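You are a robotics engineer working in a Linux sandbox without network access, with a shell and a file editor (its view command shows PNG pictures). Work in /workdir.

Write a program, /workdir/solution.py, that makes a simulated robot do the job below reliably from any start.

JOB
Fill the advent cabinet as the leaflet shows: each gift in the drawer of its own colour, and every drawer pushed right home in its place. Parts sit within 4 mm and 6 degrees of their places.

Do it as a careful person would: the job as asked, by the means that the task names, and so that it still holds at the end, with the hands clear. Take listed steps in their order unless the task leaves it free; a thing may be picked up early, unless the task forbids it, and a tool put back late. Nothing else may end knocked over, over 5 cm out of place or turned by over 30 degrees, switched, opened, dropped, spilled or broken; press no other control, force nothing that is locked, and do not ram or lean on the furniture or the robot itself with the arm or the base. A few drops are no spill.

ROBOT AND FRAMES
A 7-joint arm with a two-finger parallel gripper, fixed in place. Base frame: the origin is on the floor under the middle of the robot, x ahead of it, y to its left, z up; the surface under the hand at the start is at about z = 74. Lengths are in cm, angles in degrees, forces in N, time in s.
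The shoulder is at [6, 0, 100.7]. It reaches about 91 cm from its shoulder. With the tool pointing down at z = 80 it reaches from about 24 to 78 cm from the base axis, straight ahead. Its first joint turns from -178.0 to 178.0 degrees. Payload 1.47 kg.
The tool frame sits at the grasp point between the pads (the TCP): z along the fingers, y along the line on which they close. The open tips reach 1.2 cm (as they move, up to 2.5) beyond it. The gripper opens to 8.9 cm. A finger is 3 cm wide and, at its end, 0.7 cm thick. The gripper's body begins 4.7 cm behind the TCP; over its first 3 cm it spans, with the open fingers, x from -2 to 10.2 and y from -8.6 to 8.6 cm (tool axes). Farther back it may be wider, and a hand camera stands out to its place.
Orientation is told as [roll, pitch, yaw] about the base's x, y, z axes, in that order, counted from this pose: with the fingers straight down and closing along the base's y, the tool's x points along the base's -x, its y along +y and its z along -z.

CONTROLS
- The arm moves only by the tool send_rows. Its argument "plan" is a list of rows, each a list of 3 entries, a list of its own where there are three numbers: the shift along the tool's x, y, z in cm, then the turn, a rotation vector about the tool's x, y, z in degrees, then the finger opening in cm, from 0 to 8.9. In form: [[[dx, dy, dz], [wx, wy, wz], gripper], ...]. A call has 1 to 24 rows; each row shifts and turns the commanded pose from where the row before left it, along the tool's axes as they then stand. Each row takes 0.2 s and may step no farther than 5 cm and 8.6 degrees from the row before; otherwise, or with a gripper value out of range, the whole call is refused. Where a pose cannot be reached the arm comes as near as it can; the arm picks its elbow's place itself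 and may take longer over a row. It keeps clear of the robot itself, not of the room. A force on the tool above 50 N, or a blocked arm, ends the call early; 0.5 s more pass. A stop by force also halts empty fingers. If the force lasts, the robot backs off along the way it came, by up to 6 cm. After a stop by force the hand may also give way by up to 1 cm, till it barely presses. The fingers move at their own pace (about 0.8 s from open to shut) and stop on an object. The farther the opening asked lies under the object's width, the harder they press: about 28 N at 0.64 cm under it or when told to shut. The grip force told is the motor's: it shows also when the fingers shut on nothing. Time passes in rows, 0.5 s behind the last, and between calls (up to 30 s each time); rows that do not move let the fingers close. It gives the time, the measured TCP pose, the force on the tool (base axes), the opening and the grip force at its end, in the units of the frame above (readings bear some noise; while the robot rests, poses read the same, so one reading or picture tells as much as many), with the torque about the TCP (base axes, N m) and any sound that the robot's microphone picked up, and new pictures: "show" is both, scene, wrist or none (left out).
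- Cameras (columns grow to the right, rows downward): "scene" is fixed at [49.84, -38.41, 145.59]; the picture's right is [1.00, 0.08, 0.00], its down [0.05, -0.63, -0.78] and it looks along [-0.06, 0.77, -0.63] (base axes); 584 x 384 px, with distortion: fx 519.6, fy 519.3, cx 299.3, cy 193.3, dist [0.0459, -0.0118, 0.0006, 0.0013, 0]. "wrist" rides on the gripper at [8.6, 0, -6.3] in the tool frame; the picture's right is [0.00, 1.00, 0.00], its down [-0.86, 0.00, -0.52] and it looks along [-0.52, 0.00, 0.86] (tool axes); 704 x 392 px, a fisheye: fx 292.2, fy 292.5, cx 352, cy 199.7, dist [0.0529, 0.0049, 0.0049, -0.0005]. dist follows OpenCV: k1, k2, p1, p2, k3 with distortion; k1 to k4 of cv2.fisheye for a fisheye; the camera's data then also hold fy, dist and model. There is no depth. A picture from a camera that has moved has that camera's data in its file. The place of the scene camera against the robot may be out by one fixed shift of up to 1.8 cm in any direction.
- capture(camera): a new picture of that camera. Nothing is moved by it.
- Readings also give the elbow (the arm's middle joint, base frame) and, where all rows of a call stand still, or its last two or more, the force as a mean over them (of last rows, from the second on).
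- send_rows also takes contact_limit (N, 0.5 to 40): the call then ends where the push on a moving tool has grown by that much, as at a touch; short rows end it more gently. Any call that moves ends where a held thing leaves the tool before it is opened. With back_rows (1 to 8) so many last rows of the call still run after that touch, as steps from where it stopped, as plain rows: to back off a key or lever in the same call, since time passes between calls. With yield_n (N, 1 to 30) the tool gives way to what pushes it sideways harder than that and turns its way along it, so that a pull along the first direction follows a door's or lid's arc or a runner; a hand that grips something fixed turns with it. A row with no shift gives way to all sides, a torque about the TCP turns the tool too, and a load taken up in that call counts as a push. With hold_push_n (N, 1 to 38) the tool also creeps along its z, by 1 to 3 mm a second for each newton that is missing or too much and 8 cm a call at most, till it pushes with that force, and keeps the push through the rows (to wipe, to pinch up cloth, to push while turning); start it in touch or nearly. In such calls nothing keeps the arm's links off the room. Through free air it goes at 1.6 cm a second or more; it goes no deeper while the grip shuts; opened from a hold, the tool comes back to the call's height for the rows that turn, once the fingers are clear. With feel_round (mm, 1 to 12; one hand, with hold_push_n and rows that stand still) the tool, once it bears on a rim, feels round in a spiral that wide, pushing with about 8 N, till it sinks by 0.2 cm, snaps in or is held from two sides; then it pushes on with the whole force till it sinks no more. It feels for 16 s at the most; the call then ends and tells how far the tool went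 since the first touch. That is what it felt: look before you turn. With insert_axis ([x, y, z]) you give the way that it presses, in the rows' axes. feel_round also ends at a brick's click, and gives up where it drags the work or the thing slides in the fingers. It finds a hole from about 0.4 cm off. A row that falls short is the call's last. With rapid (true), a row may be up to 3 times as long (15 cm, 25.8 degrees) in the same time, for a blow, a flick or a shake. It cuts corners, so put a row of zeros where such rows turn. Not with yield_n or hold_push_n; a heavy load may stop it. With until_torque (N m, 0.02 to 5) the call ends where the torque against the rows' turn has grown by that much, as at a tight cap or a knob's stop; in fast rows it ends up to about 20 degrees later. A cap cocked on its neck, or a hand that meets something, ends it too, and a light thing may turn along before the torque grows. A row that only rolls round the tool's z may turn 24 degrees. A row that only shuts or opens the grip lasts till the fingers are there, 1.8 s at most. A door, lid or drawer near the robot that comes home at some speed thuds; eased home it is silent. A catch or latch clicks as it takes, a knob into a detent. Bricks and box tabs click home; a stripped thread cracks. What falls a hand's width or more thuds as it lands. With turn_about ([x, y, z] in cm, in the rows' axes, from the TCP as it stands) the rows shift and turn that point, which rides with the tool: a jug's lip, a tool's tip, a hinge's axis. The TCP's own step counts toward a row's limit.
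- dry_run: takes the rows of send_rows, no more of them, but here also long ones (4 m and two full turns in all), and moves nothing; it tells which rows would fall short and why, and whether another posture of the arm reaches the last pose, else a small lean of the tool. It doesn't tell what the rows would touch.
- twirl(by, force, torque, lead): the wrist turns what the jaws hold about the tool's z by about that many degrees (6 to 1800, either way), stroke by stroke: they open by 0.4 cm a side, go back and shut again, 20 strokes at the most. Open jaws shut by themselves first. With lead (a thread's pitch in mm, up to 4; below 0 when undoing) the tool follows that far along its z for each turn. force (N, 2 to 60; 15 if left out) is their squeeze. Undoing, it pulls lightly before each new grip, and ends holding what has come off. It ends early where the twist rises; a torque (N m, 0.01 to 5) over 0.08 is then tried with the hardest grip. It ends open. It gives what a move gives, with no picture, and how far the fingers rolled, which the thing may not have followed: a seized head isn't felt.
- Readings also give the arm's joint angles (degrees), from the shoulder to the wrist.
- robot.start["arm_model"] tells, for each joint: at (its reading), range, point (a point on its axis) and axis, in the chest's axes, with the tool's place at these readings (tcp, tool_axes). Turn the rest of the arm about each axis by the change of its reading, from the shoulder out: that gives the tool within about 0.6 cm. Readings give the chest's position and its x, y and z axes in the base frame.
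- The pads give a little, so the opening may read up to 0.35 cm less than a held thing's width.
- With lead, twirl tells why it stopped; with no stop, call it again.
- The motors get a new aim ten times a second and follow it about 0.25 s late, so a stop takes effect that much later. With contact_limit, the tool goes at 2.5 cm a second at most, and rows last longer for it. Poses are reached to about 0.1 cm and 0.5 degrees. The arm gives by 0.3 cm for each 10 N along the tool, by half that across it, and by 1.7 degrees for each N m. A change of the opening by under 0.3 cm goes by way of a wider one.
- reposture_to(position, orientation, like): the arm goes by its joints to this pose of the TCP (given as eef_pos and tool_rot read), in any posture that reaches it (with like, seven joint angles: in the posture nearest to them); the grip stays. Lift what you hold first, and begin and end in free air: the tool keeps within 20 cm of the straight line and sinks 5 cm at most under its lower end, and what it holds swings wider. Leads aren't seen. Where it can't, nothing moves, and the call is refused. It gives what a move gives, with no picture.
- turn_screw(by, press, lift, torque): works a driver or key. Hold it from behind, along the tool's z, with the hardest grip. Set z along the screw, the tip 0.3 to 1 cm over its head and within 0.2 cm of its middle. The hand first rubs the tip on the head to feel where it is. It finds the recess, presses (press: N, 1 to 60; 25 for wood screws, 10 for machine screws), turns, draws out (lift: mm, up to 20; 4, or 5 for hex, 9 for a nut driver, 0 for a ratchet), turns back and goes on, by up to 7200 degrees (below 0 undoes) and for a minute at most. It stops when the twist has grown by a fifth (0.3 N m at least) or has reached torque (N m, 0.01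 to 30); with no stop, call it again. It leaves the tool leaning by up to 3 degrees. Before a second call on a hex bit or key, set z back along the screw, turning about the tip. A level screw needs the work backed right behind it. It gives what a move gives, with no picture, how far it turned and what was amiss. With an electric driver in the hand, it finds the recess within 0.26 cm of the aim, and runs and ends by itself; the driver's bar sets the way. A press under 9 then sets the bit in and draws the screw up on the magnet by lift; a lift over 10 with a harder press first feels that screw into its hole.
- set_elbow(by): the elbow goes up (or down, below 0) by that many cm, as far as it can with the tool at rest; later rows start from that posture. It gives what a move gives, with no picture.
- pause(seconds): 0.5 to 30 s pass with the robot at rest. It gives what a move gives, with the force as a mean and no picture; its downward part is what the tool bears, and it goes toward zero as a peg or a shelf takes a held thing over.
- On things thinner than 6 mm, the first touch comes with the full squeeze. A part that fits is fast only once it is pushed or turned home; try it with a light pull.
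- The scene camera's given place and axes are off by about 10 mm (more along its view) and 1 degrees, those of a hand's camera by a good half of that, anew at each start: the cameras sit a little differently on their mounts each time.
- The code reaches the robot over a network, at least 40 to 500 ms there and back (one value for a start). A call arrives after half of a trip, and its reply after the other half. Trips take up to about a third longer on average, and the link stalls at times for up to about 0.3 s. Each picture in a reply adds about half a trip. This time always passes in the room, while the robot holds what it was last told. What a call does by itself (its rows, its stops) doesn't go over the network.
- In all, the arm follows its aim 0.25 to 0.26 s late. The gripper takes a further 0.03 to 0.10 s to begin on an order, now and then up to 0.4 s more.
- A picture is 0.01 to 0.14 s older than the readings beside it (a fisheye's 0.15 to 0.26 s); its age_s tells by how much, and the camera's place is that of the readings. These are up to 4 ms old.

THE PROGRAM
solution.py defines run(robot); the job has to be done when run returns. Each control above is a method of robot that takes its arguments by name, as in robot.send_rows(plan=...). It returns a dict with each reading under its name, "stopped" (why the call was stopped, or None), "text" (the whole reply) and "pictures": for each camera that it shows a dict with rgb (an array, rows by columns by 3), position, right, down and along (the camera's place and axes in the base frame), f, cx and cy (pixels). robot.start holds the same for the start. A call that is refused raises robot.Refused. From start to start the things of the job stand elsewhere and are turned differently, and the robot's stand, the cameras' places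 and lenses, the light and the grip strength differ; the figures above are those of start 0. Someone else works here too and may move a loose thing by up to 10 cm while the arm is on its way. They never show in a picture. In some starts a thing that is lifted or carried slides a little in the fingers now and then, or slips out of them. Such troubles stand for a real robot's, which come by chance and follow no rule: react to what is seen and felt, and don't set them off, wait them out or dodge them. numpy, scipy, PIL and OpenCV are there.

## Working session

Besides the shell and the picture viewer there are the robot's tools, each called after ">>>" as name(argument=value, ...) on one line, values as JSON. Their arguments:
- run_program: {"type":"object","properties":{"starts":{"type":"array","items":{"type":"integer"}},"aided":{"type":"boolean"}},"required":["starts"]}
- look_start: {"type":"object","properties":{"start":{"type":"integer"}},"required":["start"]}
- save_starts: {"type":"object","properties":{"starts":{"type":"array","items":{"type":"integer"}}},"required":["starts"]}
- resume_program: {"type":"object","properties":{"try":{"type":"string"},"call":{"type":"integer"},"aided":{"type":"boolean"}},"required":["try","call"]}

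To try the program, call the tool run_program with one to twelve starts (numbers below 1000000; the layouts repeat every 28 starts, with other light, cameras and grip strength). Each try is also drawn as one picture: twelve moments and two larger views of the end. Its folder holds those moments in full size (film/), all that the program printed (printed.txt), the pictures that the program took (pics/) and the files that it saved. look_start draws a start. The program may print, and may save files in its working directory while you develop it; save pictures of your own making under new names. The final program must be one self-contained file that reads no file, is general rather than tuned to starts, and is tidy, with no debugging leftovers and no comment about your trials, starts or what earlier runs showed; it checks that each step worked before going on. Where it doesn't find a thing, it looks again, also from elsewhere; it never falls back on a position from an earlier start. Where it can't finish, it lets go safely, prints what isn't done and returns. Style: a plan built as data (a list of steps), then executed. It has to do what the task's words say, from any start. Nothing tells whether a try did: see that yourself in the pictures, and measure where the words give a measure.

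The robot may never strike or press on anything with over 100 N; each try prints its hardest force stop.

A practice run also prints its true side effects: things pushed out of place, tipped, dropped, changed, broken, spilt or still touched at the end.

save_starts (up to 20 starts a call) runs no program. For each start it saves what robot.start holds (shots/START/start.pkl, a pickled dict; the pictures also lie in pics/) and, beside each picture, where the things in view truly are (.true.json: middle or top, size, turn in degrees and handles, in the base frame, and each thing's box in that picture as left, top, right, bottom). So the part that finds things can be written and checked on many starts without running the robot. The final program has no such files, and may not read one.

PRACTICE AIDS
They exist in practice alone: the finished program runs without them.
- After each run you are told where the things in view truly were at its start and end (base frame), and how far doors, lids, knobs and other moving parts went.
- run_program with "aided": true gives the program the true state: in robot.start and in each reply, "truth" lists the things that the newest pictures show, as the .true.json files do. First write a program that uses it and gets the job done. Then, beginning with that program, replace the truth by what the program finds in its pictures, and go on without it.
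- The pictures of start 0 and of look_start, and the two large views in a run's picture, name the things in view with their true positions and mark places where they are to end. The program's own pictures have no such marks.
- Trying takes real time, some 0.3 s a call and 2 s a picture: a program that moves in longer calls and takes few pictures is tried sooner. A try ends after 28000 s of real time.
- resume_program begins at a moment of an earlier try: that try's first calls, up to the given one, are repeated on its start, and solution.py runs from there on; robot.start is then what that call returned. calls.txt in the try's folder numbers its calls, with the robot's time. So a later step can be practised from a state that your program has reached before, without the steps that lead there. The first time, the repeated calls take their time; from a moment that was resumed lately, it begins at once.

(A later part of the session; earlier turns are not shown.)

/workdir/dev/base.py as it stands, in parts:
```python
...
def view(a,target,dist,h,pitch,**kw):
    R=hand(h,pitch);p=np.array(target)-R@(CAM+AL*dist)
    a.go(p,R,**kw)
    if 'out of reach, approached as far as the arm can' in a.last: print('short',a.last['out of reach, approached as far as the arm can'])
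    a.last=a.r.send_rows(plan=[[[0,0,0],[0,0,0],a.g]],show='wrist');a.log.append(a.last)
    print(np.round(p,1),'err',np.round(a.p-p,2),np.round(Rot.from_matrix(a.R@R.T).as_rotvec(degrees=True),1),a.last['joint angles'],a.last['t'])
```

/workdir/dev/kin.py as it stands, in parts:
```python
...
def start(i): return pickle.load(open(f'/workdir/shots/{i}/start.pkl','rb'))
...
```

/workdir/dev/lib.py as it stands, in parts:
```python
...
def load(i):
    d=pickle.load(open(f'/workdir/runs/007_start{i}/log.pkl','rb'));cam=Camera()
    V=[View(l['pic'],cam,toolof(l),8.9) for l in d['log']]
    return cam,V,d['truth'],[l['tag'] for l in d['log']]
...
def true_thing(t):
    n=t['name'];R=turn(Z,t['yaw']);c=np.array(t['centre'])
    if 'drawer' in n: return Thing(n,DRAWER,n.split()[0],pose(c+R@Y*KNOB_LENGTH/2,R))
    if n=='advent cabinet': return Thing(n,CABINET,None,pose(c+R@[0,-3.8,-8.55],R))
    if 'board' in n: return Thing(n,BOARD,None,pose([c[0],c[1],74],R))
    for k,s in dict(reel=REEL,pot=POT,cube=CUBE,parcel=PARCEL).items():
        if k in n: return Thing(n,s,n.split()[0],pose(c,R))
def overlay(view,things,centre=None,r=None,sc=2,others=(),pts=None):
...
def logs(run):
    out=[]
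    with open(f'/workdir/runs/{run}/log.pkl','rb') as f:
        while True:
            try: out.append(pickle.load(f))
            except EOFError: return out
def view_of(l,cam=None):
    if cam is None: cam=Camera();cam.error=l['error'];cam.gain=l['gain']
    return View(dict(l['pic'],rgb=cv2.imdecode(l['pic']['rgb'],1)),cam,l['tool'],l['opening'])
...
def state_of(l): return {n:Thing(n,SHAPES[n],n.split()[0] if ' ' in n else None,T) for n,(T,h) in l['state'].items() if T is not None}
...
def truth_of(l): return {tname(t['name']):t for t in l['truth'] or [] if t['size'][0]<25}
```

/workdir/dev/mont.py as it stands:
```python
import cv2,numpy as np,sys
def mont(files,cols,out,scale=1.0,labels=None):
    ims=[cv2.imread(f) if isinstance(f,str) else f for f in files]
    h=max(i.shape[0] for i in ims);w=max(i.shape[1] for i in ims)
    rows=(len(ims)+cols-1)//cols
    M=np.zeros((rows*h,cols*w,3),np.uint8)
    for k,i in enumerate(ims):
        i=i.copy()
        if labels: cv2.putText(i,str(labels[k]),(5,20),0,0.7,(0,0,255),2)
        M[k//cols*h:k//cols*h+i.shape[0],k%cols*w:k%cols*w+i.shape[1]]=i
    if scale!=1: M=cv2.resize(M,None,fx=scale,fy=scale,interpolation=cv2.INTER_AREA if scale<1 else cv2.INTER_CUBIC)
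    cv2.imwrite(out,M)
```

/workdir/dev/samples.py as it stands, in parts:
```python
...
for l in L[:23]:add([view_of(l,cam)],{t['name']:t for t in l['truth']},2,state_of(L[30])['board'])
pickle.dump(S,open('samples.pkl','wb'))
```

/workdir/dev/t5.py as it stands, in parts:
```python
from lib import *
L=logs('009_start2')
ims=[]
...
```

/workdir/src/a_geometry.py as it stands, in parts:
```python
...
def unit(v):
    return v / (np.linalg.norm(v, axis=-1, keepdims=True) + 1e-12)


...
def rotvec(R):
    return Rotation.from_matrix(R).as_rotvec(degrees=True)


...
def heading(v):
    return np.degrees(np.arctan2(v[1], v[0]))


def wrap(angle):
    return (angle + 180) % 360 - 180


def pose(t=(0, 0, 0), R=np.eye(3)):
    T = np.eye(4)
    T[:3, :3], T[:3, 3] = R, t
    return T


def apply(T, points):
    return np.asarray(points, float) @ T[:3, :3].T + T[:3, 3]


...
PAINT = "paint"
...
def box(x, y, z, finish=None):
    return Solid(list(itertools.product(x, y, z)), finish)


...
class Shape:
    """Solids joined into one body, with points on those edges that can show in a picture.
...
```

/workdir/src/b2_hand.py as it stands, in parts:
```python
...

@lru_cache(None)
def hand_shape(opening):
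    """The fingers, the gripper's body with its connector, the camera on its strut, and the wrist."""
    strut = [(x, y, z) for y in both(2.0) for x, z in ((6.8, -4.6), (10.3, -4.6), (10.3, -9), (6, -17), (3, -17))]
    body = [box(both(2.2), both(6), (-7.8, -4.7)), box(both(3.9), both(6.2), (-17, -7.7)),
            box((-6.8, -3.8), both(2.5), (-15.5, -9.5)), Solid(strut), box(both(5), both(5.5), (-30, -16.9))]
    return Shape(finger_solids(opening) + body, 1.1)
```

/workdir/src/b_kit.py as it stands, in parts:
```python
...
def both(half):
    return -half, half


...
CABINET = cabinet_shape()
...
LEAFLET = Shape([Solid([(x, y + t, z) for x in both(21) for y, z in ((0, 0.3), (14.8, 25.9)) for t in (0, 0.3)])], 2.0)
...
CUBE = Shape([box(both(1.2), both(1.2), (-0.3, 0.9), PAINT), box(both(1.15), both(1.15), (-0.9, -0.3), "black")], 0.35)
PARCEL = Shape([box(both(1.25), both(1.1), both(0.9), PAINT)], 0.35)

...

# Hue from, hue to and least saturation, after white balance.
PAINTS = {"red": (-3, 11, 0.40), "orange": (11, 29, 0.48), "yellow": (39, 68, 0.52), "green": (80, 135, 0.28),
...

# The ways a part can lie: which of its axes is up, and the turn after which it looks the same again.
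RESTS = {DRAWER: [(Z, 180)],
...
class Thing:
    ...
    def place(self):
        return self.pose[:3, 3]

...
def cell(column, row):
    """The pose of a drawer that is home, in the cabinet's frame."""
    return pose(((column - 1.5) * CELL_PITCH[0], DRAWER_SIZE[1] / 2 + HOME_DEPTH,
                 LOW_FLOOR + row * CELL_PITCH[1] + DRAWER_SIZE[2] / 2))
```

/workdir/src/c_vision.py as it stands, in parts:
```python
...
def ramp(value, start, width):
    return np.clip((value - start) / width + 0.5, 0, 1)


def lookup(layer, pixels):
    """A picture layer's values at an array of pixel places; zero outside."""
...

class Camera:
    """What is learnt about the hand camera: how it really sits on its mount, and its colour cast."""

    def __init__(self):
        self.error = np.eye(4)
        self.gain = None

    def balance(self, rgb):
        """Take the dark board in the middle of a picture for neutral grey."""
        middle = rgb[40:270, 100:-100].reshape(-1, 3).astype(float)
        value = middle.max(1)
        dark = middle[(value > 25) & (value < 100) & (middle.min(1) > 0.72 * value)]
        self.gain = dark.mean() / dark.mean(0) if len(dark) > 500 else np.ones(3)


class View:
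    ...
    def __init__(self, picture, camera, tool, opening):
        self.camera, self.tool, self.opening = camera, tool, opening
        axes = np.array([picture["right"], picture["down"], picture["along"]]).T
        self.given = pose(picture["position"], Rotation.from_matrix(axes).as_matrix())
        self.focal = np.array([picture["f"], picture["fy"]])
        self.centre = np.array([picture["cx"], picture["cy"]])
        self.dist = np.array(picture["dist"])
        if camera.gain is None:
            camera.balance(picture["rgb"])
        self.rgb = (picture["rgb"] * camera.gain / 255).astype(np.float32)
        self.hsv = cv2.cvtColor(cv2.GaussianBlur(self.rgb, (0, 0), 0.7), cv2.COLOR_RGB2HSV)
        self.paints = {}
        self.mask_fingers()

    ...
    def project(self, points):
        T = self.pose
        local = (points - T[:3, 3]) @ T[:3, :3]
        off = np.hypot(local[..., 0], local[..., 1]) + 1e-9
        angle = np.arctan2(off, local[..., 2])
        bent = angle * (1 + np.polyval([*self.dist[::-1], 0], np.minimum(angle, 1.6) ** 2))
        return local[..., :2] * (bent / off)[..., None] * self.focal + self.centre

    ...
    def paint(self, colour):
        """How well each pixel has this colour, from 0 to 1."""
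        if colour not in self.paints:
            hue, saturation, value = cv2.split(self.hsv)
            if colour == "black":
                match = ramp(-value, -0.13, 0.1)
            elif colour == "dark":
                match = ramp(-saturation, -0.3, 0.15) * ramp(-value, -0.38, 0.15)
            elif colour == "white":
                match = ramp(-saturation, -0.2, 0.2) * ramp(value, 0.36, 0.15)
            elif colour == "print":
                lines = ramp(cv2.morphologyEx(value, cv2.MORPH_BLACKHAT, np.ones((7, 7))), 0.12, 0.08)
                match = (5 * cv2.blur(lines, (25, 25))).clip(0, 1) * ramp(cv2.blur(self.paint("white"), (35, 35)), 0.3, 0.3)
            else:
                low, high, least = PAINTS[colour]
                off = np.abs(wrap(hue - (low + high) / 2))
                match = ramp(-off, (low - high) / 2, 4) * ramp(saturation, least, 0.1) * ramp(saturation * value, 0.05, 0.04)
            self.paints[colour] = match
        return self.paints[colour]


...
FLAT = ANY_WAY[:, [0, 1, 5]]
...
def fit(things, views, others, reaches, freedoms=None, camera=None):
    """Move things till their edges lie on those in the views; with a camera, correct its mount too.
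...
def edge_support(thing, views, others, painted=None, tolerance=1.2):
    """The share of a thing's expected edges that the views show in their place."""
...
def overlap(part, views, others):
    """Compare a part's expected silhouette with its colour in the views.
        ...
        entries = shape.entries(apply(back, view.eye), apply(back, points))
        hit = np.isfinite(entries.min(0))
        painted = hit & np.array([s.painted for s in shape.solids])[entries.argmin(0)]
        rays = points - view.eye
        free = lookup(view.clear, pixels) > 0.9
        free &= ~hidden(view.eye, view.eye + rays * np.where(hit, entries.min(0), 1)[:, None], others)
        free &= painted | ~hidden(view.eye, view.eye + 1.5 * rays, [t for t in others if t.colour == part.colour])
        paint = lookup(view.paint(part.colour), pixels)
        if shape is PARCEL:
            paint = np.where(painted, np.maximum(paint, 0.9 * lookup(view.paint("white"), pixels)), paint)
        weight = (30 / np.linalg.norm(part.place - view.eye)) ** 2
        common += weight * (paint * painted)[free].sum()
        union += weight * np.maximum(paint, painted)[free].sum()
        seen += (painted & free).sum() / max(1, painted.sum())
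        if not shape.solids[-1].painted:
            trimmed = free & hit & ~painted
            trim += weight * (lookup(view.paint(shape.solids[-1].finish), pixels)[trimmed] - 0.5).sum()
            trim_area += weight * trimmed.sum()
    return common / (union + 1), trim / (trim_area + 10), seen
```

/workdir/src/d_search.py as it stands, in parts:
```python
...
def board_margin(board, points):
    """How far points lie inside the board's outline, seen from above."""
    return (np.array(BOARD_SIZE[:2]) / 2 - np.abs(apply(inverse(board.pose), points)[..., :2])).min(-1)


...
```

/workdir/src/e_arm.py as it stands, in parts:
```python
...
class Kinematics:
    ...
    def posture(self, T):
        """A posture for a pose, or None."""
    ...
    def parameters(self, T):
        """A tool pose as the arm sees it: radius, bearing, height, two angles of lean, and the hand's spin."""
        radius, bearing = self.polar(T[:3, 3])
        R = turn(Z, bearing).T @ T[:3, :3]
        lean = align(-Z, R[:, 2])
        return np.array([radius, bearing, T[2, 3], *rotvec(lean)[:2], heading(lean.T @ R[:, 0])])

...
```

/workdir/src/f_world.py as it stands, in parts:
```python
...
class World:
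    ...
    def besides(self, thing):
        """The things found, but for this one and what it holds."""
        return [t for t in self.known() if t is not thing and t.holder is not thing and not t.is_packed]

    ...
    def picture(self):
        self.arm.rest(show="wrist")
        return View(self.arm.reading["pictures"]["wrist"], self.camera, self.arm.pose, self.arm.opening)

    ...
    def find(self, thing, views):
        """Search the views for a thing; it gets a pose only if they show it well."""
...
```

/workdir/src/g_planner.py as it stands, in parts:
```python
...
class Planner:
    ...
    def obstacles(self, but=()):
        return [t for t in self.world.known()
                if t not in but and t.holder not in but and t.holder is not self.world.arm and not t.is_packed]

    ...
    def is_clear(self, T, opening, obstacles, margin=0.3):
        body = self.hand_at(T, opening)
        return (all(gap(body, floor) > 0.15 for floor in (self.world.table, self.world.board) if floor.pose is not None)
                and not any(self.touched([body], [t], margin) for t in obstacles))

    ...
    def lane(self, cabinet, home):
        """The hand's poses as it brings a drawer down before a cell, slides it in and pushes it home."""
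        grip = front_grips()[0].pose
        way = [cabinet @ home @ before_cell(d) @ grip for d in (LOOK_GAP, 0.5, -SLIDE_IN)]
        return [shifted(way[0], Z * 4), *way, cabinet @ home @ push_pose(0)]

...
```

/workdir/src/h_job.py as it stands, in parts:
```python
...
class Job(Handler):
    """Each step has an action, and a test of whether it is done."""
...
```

View /workdir/dev/t.png

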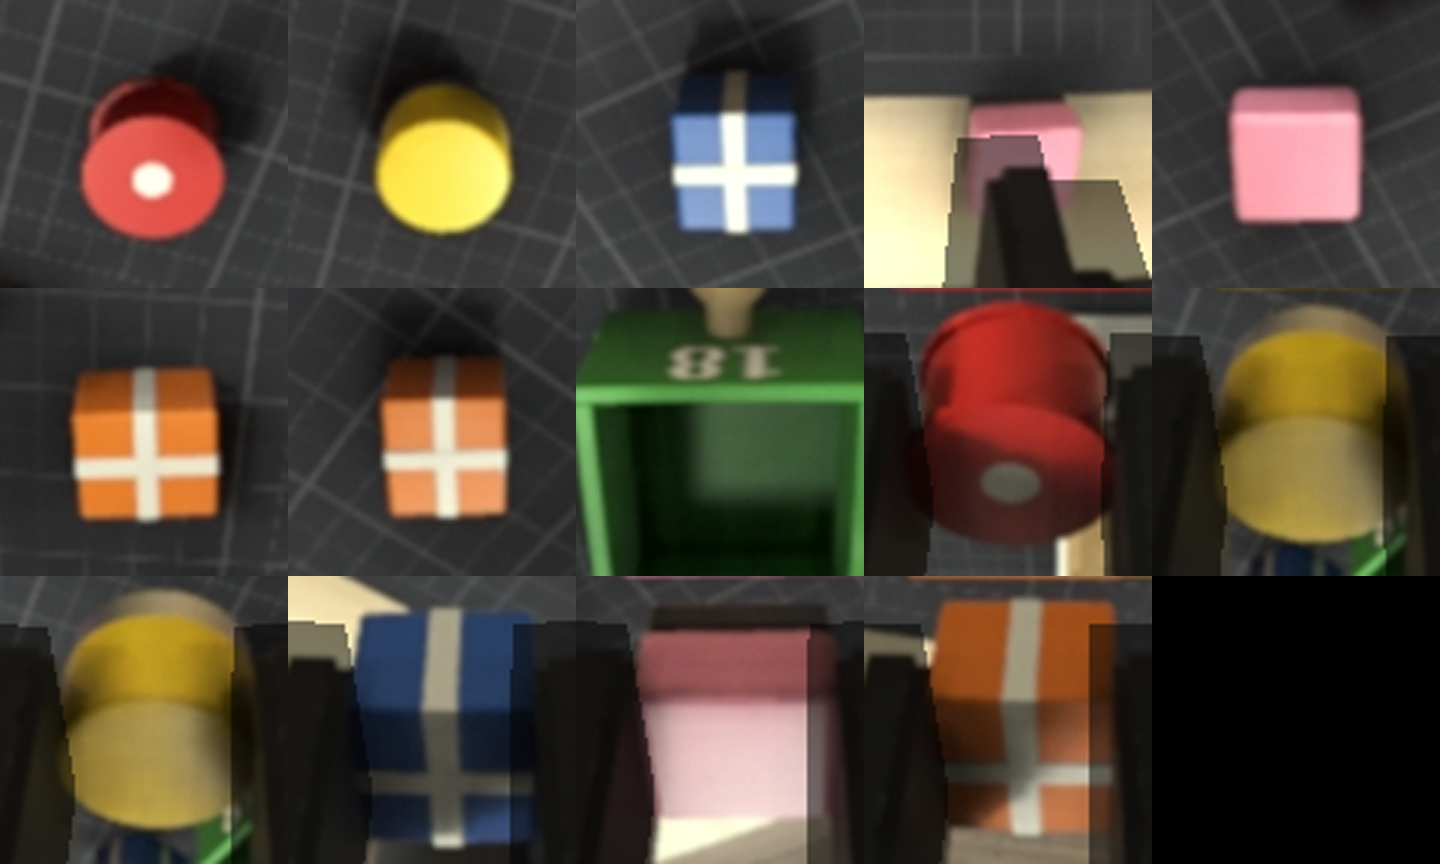

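```bash
cd /workdir && python - <<'E'
import re
s=open('src/b_kit.py').read()
a=s.index('# Hue from, hue to');b=s.index('# The ways a part can lie')
s=s[:a]+'''# Each colour's region of (hue, saturation in per cent), after white balance.
PAINTS = {"red": [(-9, 105), (12, 105), (12.5, 55), (14, 36), (5, 38), (-2, 56)],
          "orange": [(12, 105), (29, 105), (29, 55), (25, 42), (14, 40), (12.5, 55)],
          "yellow": [(38, 105), (72, 105), (72, 45), (48, 45), (42, 55), (38, 68)],
          "green": [(76, 105), (138, 105), (138, 24), (76, 28)],
          "teal": [(144, 105), (197, 105), (197, 24), (144, 24)],
          "blue": [(203, 105), (246, 105), (246, 22), (203, 22)],
          "purple": [(250, 105), (315, 105), (315, 17), (250, 17)],
          "pink": [(-35, 80), (-6, 80), (-2, 56), (5, 38), (7, 15), (-35, 15)],
          "wood": [(28, 80), (38, 68), (42, 55), (48, 45), (48, 18), (22, 18), (29, 55)]}
# Overexposure pales colours and shifts their hues.
GLARING_PAINTS = {**PAINTS,
                  "orange": [(12, 105), (37, 105), (36, 50), (33, 36), (14, 36)],
                  "yellow": [(39, 105), (74, 105), (74, 33), (62, 34), (52, 41), (44, 50), (39, 62)],
                  "purple": [(250, 105), (312, 105), (308, 14), (250, 14)],
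                  "pink": [(-48, 80), (-6, 80), (-2, 56), (5, 38), (7, 10), (-52, 8)],
                  "wood": [(36, 50), (44, 50), (52, 41), (62, 34), (70, 14), (30, 14)]}

'''+s[b:]
s=s.replace('''PARCEL = Shape([box(both(1.25), both(1.1), both(0.9), PAINT)], 0.35)''','''PARCEL = Shape([box(both(1.25), both(1.1), both(0.9), PAINT), box(both(1.26), both(0.22), both(0.91), "white"),
                box(both(0.22), both(1.11), both(0.91), "white")], 0.35)''')
open('src/b_kit.py','w').write(s)
s=open('src/c_vision.py').read()
s=s.replace('''                low, high, least = PAINTS[colour]
                off = np.abs(wrap(hue - (low + high) / 2))
                match = ramp(-off, (low - high) / 2, 4) * ramp(saturation, least, 0.1) * ramp(saturation * value, 0.05, 0.04)
''','''                plain, glaring = cv2.split(cv2.remap(paint_table(colour), 2 * hue, 200 * saturation, cv2.INTER_LINEAR))
                match = (plain + (glaring - plain) * self.glare) * ramp(saturation * value, 0.05, 0.04)
''')
s=s.replace('''        self.paints = {}
''','''        self.glare = ramp(cv2.GaussianBlur(picture["rgb"], (0, 0), 0.7).max(2).astype(np.float32), 243, 14)
        self.paints = {}
''')
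s=s.replace('''class Camera:''','''@lru_cache(None)
def paint_table(colour):
    """A colour's soft regions, without and with glare, over half degrees of hue and half per cents of saturation."""
    layers = np.zeros((2, 202, 722), np.float32)
    for layer, regions in zip(layers, (PAINTS, GLARING_PAINTS)):
        cv2.fillPoly(layer, [(2 * np.add(regions[colour], (wrapped, 0))).astype(np.int32) for wrapped in (0, 360)], 1)
    return cv2.blur(np.dstack(layers), (7, 15))


class Camera:''')
s=s.replace('''        if shape is PARCEL:
            paint = np.where(painted, np.maximum(paint, 0.9 * lookup(view.paint("white"), pixels)), paint)
''','')
open('src/c_vision.py','w').write(s)
E
cd dev && cat > conf.py <<'E'
from lib import *
S=pickle.load(open('samples.pkl','rb'))
cols=list(PAINTS)
from collections import defaultdict
M=defaultdict(list)
for key,lab,kind,px,g in S:
    h,s,v=cv2.split(cv2.cvtColor((px*g).astype(np.float32)[None],cv2.COLOR_RGB2HSV));gl=ramp(px.max(1)*255,243,14)
    row=[]
    for c in cols:
        t=cv2.remap(paint_table(c),2*h,200*s,cv2.INTER_LINEAR)[0]
        row.append(((t[:,0]+(t[:,1]-t[:,0])*gl)*ramp(s*v,.05,.04)[0]))
    M[lab,kind,key].append(np.array(row).T)
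print(cols)
for lk in sorted({k[:2] for k in M}):
    per={k[2]:np.vstack(M[k]).mean(0) for k in M if k[:2]==lk}
    A=np.array(list(per.values()));own=cols.index(lk[0]) if lk[0] in cols else None
    mx=A.max(0)
    print(lk,'own min %.2f mean %.2f'%(A[:,own].min(),A[:,own].mean()) if own is not None else '',{c:(round(float(m),2),list(per)[A[:,i].argmax()]) for i,(c,m) in enumerate(zip(cols,mx)) if i!=own and m>.015})
E
python conf.py
```

```text
['red', 'orange', 'yellow', 'green', 'teal', 'blue', 'purple', 'pink', 'wood']
('blue', 'big') own min 0.93 mean 0.97 {}
('blue', 'gift') own min 0.81 mean 0.94 {'teal': (0.03, 6), 'wood': (0.02, 5)}
('dark', 'table')  {'purple': (0.02, 2)}
('green', 'big') own min 0.98 mean 0.99 {}
('green', 'gift') own min 0.97 mean 0.99 {}
('orange', 'big') own min 0.98 mean 0.99 {'wood': (0.03, 0)}
('orange', 'gift') own min 0.69 mean 0.92 {'wood': (0.34, 4)}
('pink', 'big') own min 0.92 mean 0.98 {'red': (0.08, 1)}
('pink', 'gift') own min 0.85 mean 0.97 {'red': (0.1, 0)}
('purple', 'big') own min 0.84 mean 0.95 {}
('purple', 'gift') own min 0.86 mean 0.89 {'pink': (0.03, 7)}
('red', 'big') own min 0.99 mean 0.99 {}
('red', 'gift') own min 0.84 mean 0.90 {'orange': (0.07, 4), 'pink': (0.05, 4)}
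('teal', 'big') own min 0.97 mean 0.99 {}
('teal', 'gift') own min 0.98 mean 0.99 {}
('wood', 'big') own min 0.82 mean 0.96 {}
('wood', 'table') own min 0.90 mean 0.97 {'purple': (0.02, 1)}
('yellow', 'big') own min 0.99 mean 1.00 {}
('yellow', 'gift') own min 0.92 mean 0.99 {'wood': (0.04, 0)}
```

```bash
cd /workdir/dev && cat > t6.py <<'E'
from lib import *
L=logs('009_start2');cam=Camera();cam.error=L[30]['error'];cam.gain=L[30]['gain']
from collections import defaultdict
res=defaultdict(list)
for i,l in enumerate(L):
    if i>60 and i%3: continue
    v=view_of(l,cam);T=truth_of(l);th={n:true_thing(t) for n,t in T.items()}
    for n,t in th.items(): t.name=n
    O=list(th.values())+[state_of(L[30])['leaflet']]
    for n,t in th.items():
        if t.colour and T[n]['tilt']<1 and t.place[2]<77 and np.linalg.norm(t.place-v.eye)<45:
            c,tr,seen=overlap(t,[v],O)
            if seen>.8: res[n].append((round(c,2),i,round(tr,2)))
for n,r in res.items(): r.sort();print(n,len(r),[(float(a),b) for a,b,_ in r[:4]],'med',np.median([a for a,_,_ in r]),'trim',np.median([a for _,_,a in r]))
ims=[]
for i,l in enumerate(L):
    for n,(T,h) in l['state'].items():
        if h=='arm' and 'gift' in n and 'inspect' in l['tag']:
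            v=view_of(l,cam);g=state_of(l)[n];t=truth_of(l).get(n);R=l['tool'][:3,:3];p=g.place
            f=np.r_[unit(np.cross(R[:,1],g.place-v.eye)),0,0,0][:,None]
            fit([g],[v],[],[16,10,6,4,3],[f])
            print(i,n,'fit',(g.place-p)@R,'true',t and (t['centre']-p)@R,t and t['tilt'],np.array(overlap(g,[v],[])),'%.2f'%edge_support(g,[v],[]))
            ims.append(overlay(v,[g],g.place,60,2))
mont(ims,6,'t.png')
E
python t6.py
```

```text
red drawer 26 [(0.81, 138), (0.83, 123), (0.84, 46), (0.85, 31)] med 0.88 trim 0.08499999999999999
red gift 16 [(0.73, 18), (0.76, 22), (0.77, 6), (0.77, 7)] med 0.795 trim 0.0
green drawer 34 [(0.8, 105), (0.82, 165), (0.83, 24), (0.83, 108)] med 0.865 trim 0.18
yellow gift 36 [(0.78, 1), (0.78, 11), (0.78, 46), (0.78, 51)] med 0.845 trim -0.20500000000000002
blue gift 31 [(0.47, 63), (0.48, 0), (0.48, 6), (0.48, 27)] med 0.55 trim 0.15
orange drawer 30 [(0.84, 7), (0.84, 27), (0.84, 141), (0.85, 0)] med 0.86 trim 0.13
orange gift 37 [(0.33, 8), (0.35, 6), (0.4, 26), (0.42, 41)] med 0.57 trim -0.09
purple drawer 33 [(0.84, 44), (0.85, 4), (0.85, 29), (0.86, 6)] med 0.87 trim 0.05
blue drawer 25 [(0.73, 120), (0.76, 117), (0.79, 114), (0.82, 150)] med 0.85 trim 0.12
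teal drawer 18 [(0.8, 31), (0.8, 46), (0.8, 47), (0.81, 2)] med 0.82 trim 0.07
teal gift 17 [(0.7, 52), (0.71, 19), (0.71, 37), (0.72, 132)] med 0.78 trim -0.09
green gift 11 [(0.76, 59), (0.77, 56), (0.77, 66), (0.78, 3)] med 0.78 trim -0.16
pink drawer 25 [(0.83, 22), (0.83, 25), (0.83, 40), (0.85, 17)] med 0.86 trim 0.13
yellow drawer 12 [(0.8, 84), (0.83, 165), (0.84, 126), (0.85, 162)] med 0.88 trim 0.09
pink gift 6 [(0.97, 117), (0.99, 120), (0.99, 123), (0.99, 138)] med 0.99 trim 0.0
23 red gift fit [0.01 0.   0.01] true [0.27 0.   0.03] 1 [0.9  0.   0.91] 0.56
59 yellow gift fit [-0.  0. -0.] true [-0.   -0.02  0.  ] 1 [ 0.78 -0.46  0.86] 0.29
79 yellow gift fit [0.03 0.   0.03] true [ 0.13  0.   -0.1 ] 0 [ 0.83 -0.46  0.88] 0.37
81 blue gift fit [-0.14  0.   -0.14] true [ 0.06 -0.01 -0.04] 0 [ 0.66 -0.24  0.74] 0.24
82 blue gift fit [-0.12  0.   -0.13] true [0.09 0.02 0.03] 0 [ 0.71 -0.27  0.76] 0.26
92 pink gift fit [-0.06  0.   -0.07] true [0.09 0.06 0.01] 0 [ 0.66 -0.38  0.79] 0.32
109 orange gift fit [-0.09 -0.   -0.09] true [ 0.11  0.01 -0.07] 1 [ 0.62 -0.26  0.77] 0.35
112 orange gift fit [-0.1 -0.  -0.1] true [ 0.04 -0.04 -0.01] 1 [ 0.65 -0.26  0.77] 0.35
117 orange gift fit [0.03 0.   0.03] true [ 0.19  0.02 -0.02] 0 [ 0.47 -0.07  0.8 ] 0.10
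154 purple gift fit [0.09 0.   0.09] true None None [0.71 0.   0.91] 0.19
161 purple gift fit [0.07 0.   0.07] true None None [0.71 0.   0.92] 0.28
164 purple gift fit [0.01 0.   0.01] true None None [0.72 0.   0.9 ] 0.19
```

View /workdir/dev/t.png

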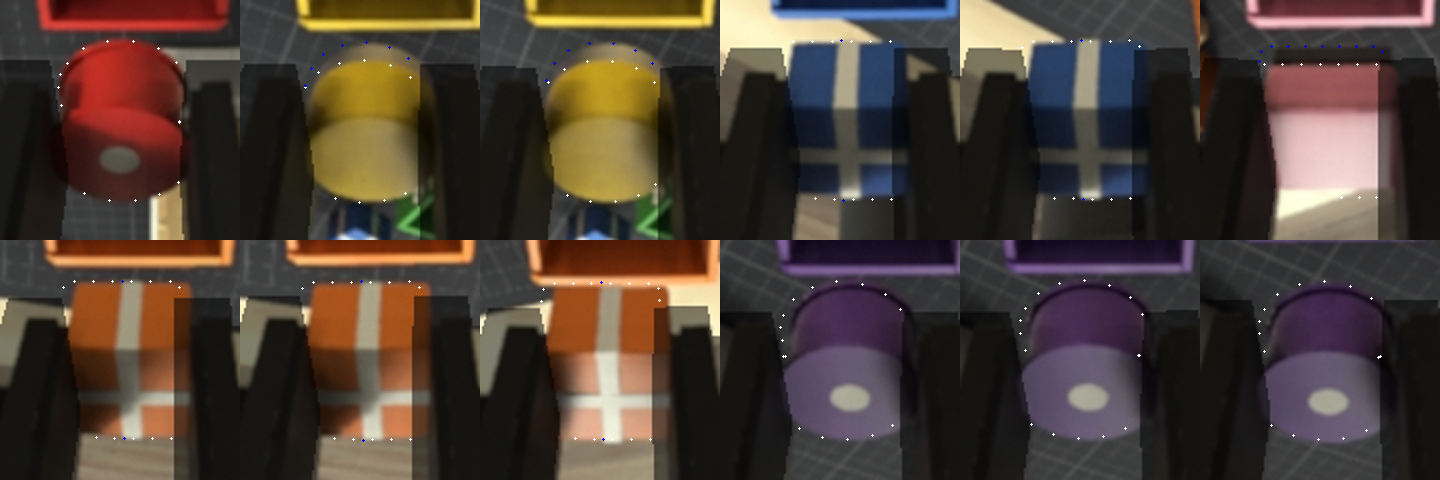

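```bash
cd /workdir/dev && cat > t7.py <<'E'
from lib import *
L=logs('009_start2');st=pickle.load(open('../shots/2/start.pkl','rb'))
class Rb: start=st
j=Job(Rb());S=state_of(L[21])
for t in j.world.things: t.pose=S[t.name].pose if t.name in S else None
P=j.planner;T=j.world.cabinet.pose;K=j.kinematics
print(T[:3,3],heading(T[:3,0]),j.world.cabinet.tilt,board_margin(j.world.board,apply(T,CABINET.solids[0].corners)).min(),K.low,K.high)
for c in (0,3):
  for r in (0,1):
    way=P.lane(T,cell(c,r));print(c,r,P.is_clear(way[-1],6,[]),P.is_clear(way[-1],2.1,[]),P.is_clear(way[-2],4.8,[]),[P.is_clear(way[-1],6,[t]) for t in P.obstacles() if t.shape is LEAFLET])
    for w in way: print('  ',K.parameters(w).round(),K.posture(w))
import json
for i in range(28):
    s=pickle.load(open(f'../shots/{i}/start.pkl','rb'));tr={}
    for f in glob.glob(f'../shots/{i}/pics/*.true.json'):
        d=json.load(open(f));d=d if isinstance(d,list) else d.get('things',d)
        for t in d: tr[t['name']]=t
    c=tr.get('advent cabinet');print(i,len(tr),c and (c['centre'],c['yaw'],c['tilt']),np.round(s['chest position'],1),np.round(s['eef_pos']),[n for n in tr if 'board' in n or 'leaf' in n])
E
python t7.py
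```

```text
[37.99 47.69 74.9 ] -44.9529780208586 0.18933147808988643 1.0599877277317233 [-165. -106. -165.   31. -110.   10. -165.] [165. 108. 165. 161. 110. 168. 165.]
0 0 True True True [True]
   [ 51.  67.  86. -11. -28. -22.] [ 65.05   6.19   0.   138.34 -55.8   12.03  72.65]
   [ 51.  67.  82. -11. -28. -22.] None
   [ 53.  66.  82. -11. -28. -21.] None
   [ 57.  65.  82. -10. -28. -20.] None
   [ 57.  65.  82. -10. -28. -19.] None
0 1 True True True [True]
   [ 51.  67.  90. -11. -28. -22.] [ 67.06  -0.19   0.   139.11 -41.08  16.72  59.11]
   [ 51.  67.  86. -11. -28. -22.] [ 65.17   5.77   0.   138.47 -54.81  12.25  71.74]
   [ 53.  66.  86. -11. -28. -21.] [ 64.17   9.98   0.   133.42 -50.92  12.29  66.93]
   [ 57.  65.  86. -10. -28. -20.] [ 63.24  15.24   0.   126.73 -45.19  12.82  60.3 ]
   [ 57.  65.  86. -10. -28. -19.] [ 63.23  15.43   0.   126.23 -44.24  13.04  59.33]
3 0 True True True [True]
   [ 47.  49.  86.  -2. -30.  -4.] None
   [ 47.  49.  82.  -2. -30.  -4.] None
   [ 50.  49.  82.  -2. -30.  -3.] None
   [ 54.  48.  82.  -2. -30.  -3.] None
   [ 54.  48.  82.  -2. -30.  -3.] None
3 1 True True True [True]
   [ 47.  49.  90.  -2. -30.  -4.] None
   [ 47.  49.  86.  -2. -30.  -4.] None
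   [ 50.  49.  86.  -2. -30.  -3.] None
   [ 54.  48.  86.  -2. -30.  -3.] None
   [ 54.  48.  86.  -2. -30.  -3.] None
0 16 ([33.7, 56.6, 83.5], 135.0, 0) [ -0.    0.  100.7] [ 40.  35. 105.] []
1 16 ([65.6, 16.0, 83.2], -31.0, 4) [  0.    0.  100.7] [ 39.   7. 110.] []
2 16 ([40.6, 50.5, 83.5], -45.0, 0) [ -0.   -0.  100.7] [ 41.  24. 111.] []
3 16 ([33.1, 60.5, 83.2], -125.0, 3) [ -0.   -0.  100.7] [  4.  39. 103.] []
4 16 ([33.7, 54.2, 83.5], 0.0, 0) [  0.    0.  100.7] [ 42.  18. 109.] []
5 16 ([43.7, 57.9, 83.3], 39.0, 1) [  0.    0.  100.7] [ 30.  41. 104.] []
6 16 ([41.3, 48.7, 83.3], -117.0, 1) [ -0.    0.  100.7] [ 40.  24. 105.] []
7 16 ([39.1, 47.8, 83.3], 49.0, 1) [  0.    0.  100.7] [ 19.  36. 110.] []
8 16 ([61.8, 44.1, 83.1], 76.0, 3) [  0.   -0.  100.7] [ 39.  36. 106.] []
9 16 ([54.8, 29.3, 83.5], -45.0, 0) [ -0.    0.  100.7] [ 23.  43. 107.] []
10 16 ([54.8, 36.4, 83.5], -45.0, 0) [  0.    0.  100.7] [ 36.  14. 102.] []
11 16 ([41.4, 61.7, 83.3], -89.0, 2) [  0.   -0.  100.7] [ 16.  49. 108.] []
12 16 ([61.8, 22.2, 83.5], -45.0, 0) [  0.   -0.  100.7] [ 43.   4. 105.] []
13 16 ([69.4, 22.0, 83.5], -90.0, 0) [  0.    0.  100.7] [ 40.   4. 107.] []
14 16 ([37.1, 54.1, 83.5], -45.0, 0) [  0.   -0.  100.7] [  9.  47. 113.] []
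15 16 ([40.6, 57.6, 83.5], -45.0, 0) [  0.    0.  100.7] [ -2.  43. 111.] []
16 16 ([28.7, 68.6, 83.0], 153.0, 3) [ -0.    0.  100.7] [ 16.  47. 104.] []
17 16 ([40.6, 57.6, 83.5], -45.0, 0) [  0.    0.  100.7] [ 12.  48. 107.] ['black project board']
18 16 ([26.5, 57.6, 83.5], -45.0, 0) [  0.    0.  100.7] [-10.  40. 106.] []
19 16 ([33.6, 50.5, 83.5], -45.0, 0) [ -0.   -0.  100.7] [ 14.  40. 105.] []
20 16 ([51.0, 51.7, 83.1], 74.0, 3) [ -0.   -0.  100.7] [ 38.  11. 104.] []
21 16 ([33.0, 54.4, 83.5], 0.0, 0) [  0.   -0.  100.7] [ 12.  40. 102.] []
22 16 ([47.9, 48.8, 83.1], 76.0, 3) [ -0.   -0.  100.7] [ 39.   5. 112.] []
23 16 ([49.8, 52.9, 83.3], 46.0, 1) [ -0.    0.  100.7] [ 22.  40. 111.] []
24 16 ([45.7, 56.6, 83.1], 30.0, 3) [ -0.   -0.  100.7] [ 25.  38. 104.] []
25 16 ([40.6, 50.5, 83.5], -45.0, 0) [  0.   -0.  100.7] [ 24.  31. 110.] []
26 16 ([30.0, 54.1, 83.5], -45.0, 0) [  0.   -0.  100.7] [ 37.  12. 109.] []
27 16 ([44.2, 54.1, 83.5], -45.0, 0) [ -0.   -0.  100.7] [ 47.  25. 110.] []
```

```bash
cd /workdir && head -c 1500 runs/009_start2/calls.txt; echo; grep -c . runs/009_start2/calls.txt; head -12 runs/007_start0/calls.txt | cut -c1-200; grep -v '\] t[0-9]*  \[\] F' runs/009_start2/printed.txt | grep -v 'NOT FOUND' | cut -c1-170 | tail -n +98 | head -60
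```

```text
1 5.5 s send_rows
2 6.9 s send_rows
3 7.9 s send_rows
4 11.3 s send_rows
5 12.3 s send_rows
6 13.7 s send_rows
7 16.2 s send_rows
8 17.3 s send_rows
9 18.3 s send_rows
10 21.7 s send_rows
11 22.7 s send_rows
12 23.7 s send_rows
13 27.2 s send_rows
14 28.3 s send_rows
15 29.3 s send_rows
16 32.5 s send_rows
17 33.7 s send_rows
18 34.8 s send_rows
19 38.8 s send_rows
20 39.9 s send_rows
21 70.7 s send_rows
22 71.9 s send_rows
23 73.0 s send_rows
24 75.7 s send_rows
25 80.4 s send_rows
26 81.4 s send_rows
27 88.1 s send_rows
28 89.1 s send_rows
29 91.6 s send_rows
30 95.2 s send_rows
31 97.0 s send_rows
32 98.0 s send_rows
33 103.9 s send_rows
34 105.2 s send_rows
35 106.2 s send_rows
36 114.8 s send_rows
37 115.8 s send_rows
38 116.8 s send_rows
39 121.4 s send_rows
40 127.1 s send_rows
41 129.7 s send_rows
42 131.5 s send_rows
43 132.5 s send_rows
44 140.0 s send_rows
45 141.1 s send_rows
46 142.2 s send_rows
47 150.7 s send_rows
48 152.0 s send_rows
49 153.0 s send_rows
50 156.5 s send_rows
51 159.8 s send_rows
52 160.8 s send_rows
53 161.9 s send_rows
54 168.9 s send_rows
55 169.9 s send_rows
56 170.9 s send_rows
57 177.7 s send_rows
58 178.7 s send_rows
59 182.9 s send_rows
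60 187.1 s send_rows
61 188.9 s send_rows
62 189.9 s send_rows
63 197.0 s send_rows
64 198.0 s send_rows
65 199.1 s send_rows
66 203.7 s send_rows
67 205.0 s send_rows
68 206.0 s send_rows
69 211.6 s send_rows
70 213.6 s send_rows
71 214.6 s send_rows
72 216.7 s send_rows
73 217.7 s send_rows
74 222.4 s 
770
1 3.4 s reposture_to
2 4.3 s send_rows
3 6.0 s reposture_to
4 6.8 s send_rows
5 9.2 s reposture_to
6 10.0 s send_rows
7 11.7 s reposture_to
8 12.6 s send_rows
9 14.9 s reposture_to
10 15.7 s send_rows
11 18.9 s reposture_to
12 19.7 s send_rows
    [113 c537] set down [25.29 49.68 75.8 ]
put the orange gift into its drawer
    [114 c545] picked orange drawer op 4.79 of 4.80 [  51.   77.   86.   -0.   -0. -111.]
    [115 c550] set down [15.2  48.03 76.7 ]
    [116 c553] find orange gift [25.91 48.77 75.8 ] tilt 0 [0.73 0.   1.  ]
    [116 c559] picked orange gift op 2.23 of 2.20 [53. 68. 86.  0.  0. 52.]
    [117 c562] load orange gift [-0.87  0.    1.1 ] 3.1
  the orange gift has slid in the fingers
    [118 c568] set down [23.45 51.52 75.8 ]
put the orange gift into its drawer
  the orange gift is no longer where it was
put the purple gift into its drawer
    [134 c623] picked purple drawer op 4.79 of 4.80 [59. 36. 86.  0. -0.  7.]
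    [135 c626] t1554 stopped in row 18: the force on the tool changed by as much as was asked; the commanded pose now lies on the r [] F [ 0.3 -0.2 -0.3] q [ 10.  38.  30
    [135 c628] set down [53.83 33.77 76.7 ]
  the purple gift can't be gripped as it lies
put the purple gift into its drawer
    [151 c687] picked purple gift op 2.56 of 2.60 [ 51.  55.  85.  -7. -13. 153.]
    [152 c692] set down [34.47 40.44 75.8 ]
    [153 c701] picked purple gift op 2.57 of 2.60 [50. 55. 85. -0. -0. 73.]
    [154 c705] find purple drawer [52.55 33.53 76.7 ] tilt 0 [ 0.64 -0.17  0.97]
    [154 c705] load purple gift [-1.   -0.    0.93] -4.5
  the purple gift has slid in the fingers
    [155 c708] find orange gift [23.82 50.42 75.8 ] tilt 0 [0.45 0.   1.  ]
    [156 c714] set down [45.62 29.29 75.8 ]
put the purple gift into its drawer
    [157 c722] picked purple drawer op 4.77 of 4.80 [58. 35. 86. -0. -0. 40.]
    [158 c728] set down [53.83 33.77 76.7 ]
    [160 c738] picked purple gift op 2.6 of 2.60 [51. 37. 85.  0.  0. 21.]
    [161 c742] find purple drawer [53.11 33.83 76.7 ] tilt 0 [ 0.76 -0.    0.99]
    [161 c742] load purple gift [-0.86  0.    0.78] -5.5
  the purple gift has slid in the fingers
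    [162 c748] set down [45.62 29.29 75.8 ]
put the purple gift into its drawer
    [163 c751] find purple gift [46.68 29.1  75.8 ] tilt 0 [0.72 0.   1.  ]
    [163 c756] picked purple gift op 2.58 of 2.60 [ 50.  35.  86.  -0.   0. -58.]
    [164 c760] load purple gift [0.01 0.   0.1 ] -16.7
  the purple gift has slid in the fingers
    [165 c764] t1860 stopped in row 19: the force on the tool changed by as much as was asked; the commanded pose now lies on the r [] F [-0.1 -0.7  0.1] q [ -2.  29.  47
    [165 c766] set down [45.62 29.29 75.8 ]
Not done: stand the cabinet on the board; slide the red drawer into its cell; push the red drawer home; put the green gift into its drawer; slide the green drawer into it
    [166 c770] real 2076 cpu 327
```

```bash
cd /workdir/dev && cat > t8.py <<'E'
from lib import *
L=logs('009_start2');cam=Camera();cam.error=L[30]['error'];cam.gain=L[30]['gain']
st=pickle.load(open('../shots/2/start.pkl','rb'))
class Rb: start=st
ims=[]
for i,n in [(154,'purple drawer'),(161,'purple drawer'),(117,'orange drawer'),(39,'green drawer'),(89,'pink gift'),(103,'orange gift'),(84,'pink drawer'),(56,'yellow drawer')]:
    l=L[i];v=view_of(l,cam);j=Job(Rb());w=j.world;S=state_of(l)
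    for t in w.things: t.pose=S[t.name].pose if t.name in S else None
    p=[t for t in w.things if t.name==n][0];t=truth_of(l).get(n);t0=time.time()
    r=w.find(p,[v]);tt=t and true_thing(t)
    print(i,n,r,p.place,'%.0f %.0f'%(heading(p.pose[:3,0]),p.tilt),'true',t and (tt.place,t['yaw'],t['tilt']),np.array(overlap(p,[v],w.besides(p))),'%.1fs'%(time.time()-t0))
    ims.append(overlay(v,[p],p.place,90,2,w.besides(p)))
mont(ims,4,'t.png')
E
python t8.py
```

```text
154 purple drawer True [52.54 33.54 76.7 ] -16 0 true (array([53.83, 33.37, 76.7 ]), -15.0, 0) [ 0.64 -0.17  0.97] 0.5s
161 purple drawer True [53.12 33.83 76.7 ] -15 0 true (array([53.93, 33.77, 76.7 ]), -15.0, 0) [0.76 0.   0.99] 0.4s
117 orange drawer True [15.13 47.64 76.7 ] 29 0 true (array([15.16, 47.89, 76.7 ]), 29.0, 0) [0.92 0.35 1.  ] 0.5s
39 green drawer True [37.82 24.81 76.7 ] 47 0 true (array([37.98, 25.36, 76.7 ]), 127.0, 0) [ 0.78 -0.35  1.  ] 0.5s
89 pink gift False [15.07 38.96 75.34] 48 32 true (array([15. , 39.1, 75.3]), 46.0, 26) [ 0.88 -0.32  0.41] 0.5s
103 orange gift True [39.85 34.5  75.81] 51 0 true (array([39.7, 34.6, 75.8]), 50.0, 0) [ 0.86 -0.01  1.  ] 0.6s
84 pink drawer True [43.5  17.19 76.7 ] 178 0 true (array([43.47, 17.4 , 76.7 ]), 178.0, 0) [0.87 0.14 1.  ] 0.5s
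56 yellow drawer False [60.19 25.44 76.89] 91 15 true (array([60.2 , 25.68, 76.5 ]), 91.0, 14) [0.8  0.32 1.  ] 0.4s
```

View /workdir/dev/t.png

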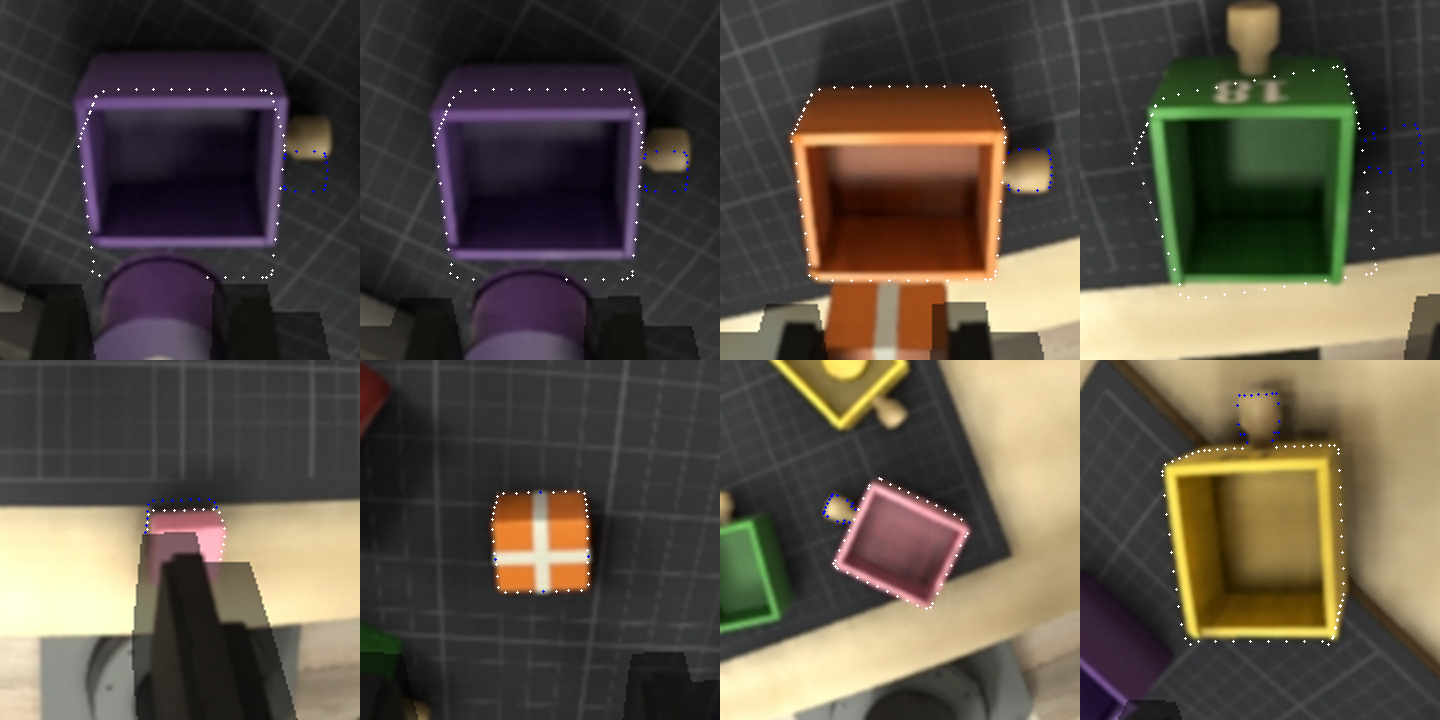

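```bash
cd /workdir/dev && cat > t9.py <<'E'
from lib import *
L=logs('009_start2');cam=Camera();cam.error=L[30]['error'].copy();cam.gain=L[30]['gain']
def show(tag): print(tag,cam.error[:3,3],rotvec(cam.error[:3,:3]))
show('survey')
V=[view_of(l,cam) for l in L[:55]];T={}
for l in L[:22]: T.update(truth_of(l))
D=[true_thing(t) for n,t in T.items() if 'drawer' in n and t['tilt']==0 and 'green' not in n and 'red' not in n]
D0=[d.place.copy() for d in D]
S=state_of(L[30]);b=S['board'];O=[S['cabinet'],S['leaflet']]
fit([b]+D,V[:7],O,[4,3,3,3,3,3],[FLAT]*(len(D)+1),cam);show('7 more its');print(np.array([d.place-p for d,p in zip(D,D0)])[:,:2].T)
fit([b]+D,V[:55],O,[4,3,3,3],[FLAT]*(len(D)+1),cam);show('55');print(np.array([d.place-p for d,p in zip(D,D0)])[:,:2].T)
fit(D,V[:55],O,[4,3,3,3],[FLAT]*(len(D)),cam);show('55 drawers');print(np.array([d.place-p for d,p in zip(D,D0)])[:,:2].T)
for i in (23,59,82,92,109,154):
    l=L[i];v=view_of(l,cam);g=[state_of(l)[n] for n,(T,h) in l['state'].items() if h=='arm'][0]
    u=v.project(g.place);m=v.paint(g.colour);x0,y0=u.astype(int);w=m[y0-30:y0-10,x0-45:x0+45].sum(0)
    print(i,g.name,'lateral px',round((w*np.arange(90)).sum()/w.sum()+x0-45-u[0],1))
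E
python t9.py
```

```text
survey [ 0.74 -0.24  1.18] [-0.06  0.01  0.45]
7 more its [ 0.76 -0.23  1.14] [-0.05 -0.    0.46]
[[-0.    0.04  0.03 -0.    0.08]
 [-0.16 -0.22 -0.24 -0.21 -0.18]]
55 [ 0.71 -0.27  1.17] [-0.08  0.06  0.46]
[[-0.01  0.07  0.04  0.02  0.08]
 [-0.14 -0.21 -0.21 -0.19 -0.17]]
55 drawers [ 0.71 -0.28  1.24] [-0.13  0.06  0.47]
[[-0.01  0.05  0.03  0.02  0.04]
 [-0.17 -0.22 -0.24 -0.21 -0.18]]
23 red gift lateral px -0.9
59 yellow gift lateral px 4.3
82 blue gift lateral px 3.4
92 pink gift lateral px 5.4
109 orange gift lateral px 3.4
154 purple gift lateral px 4.4
```

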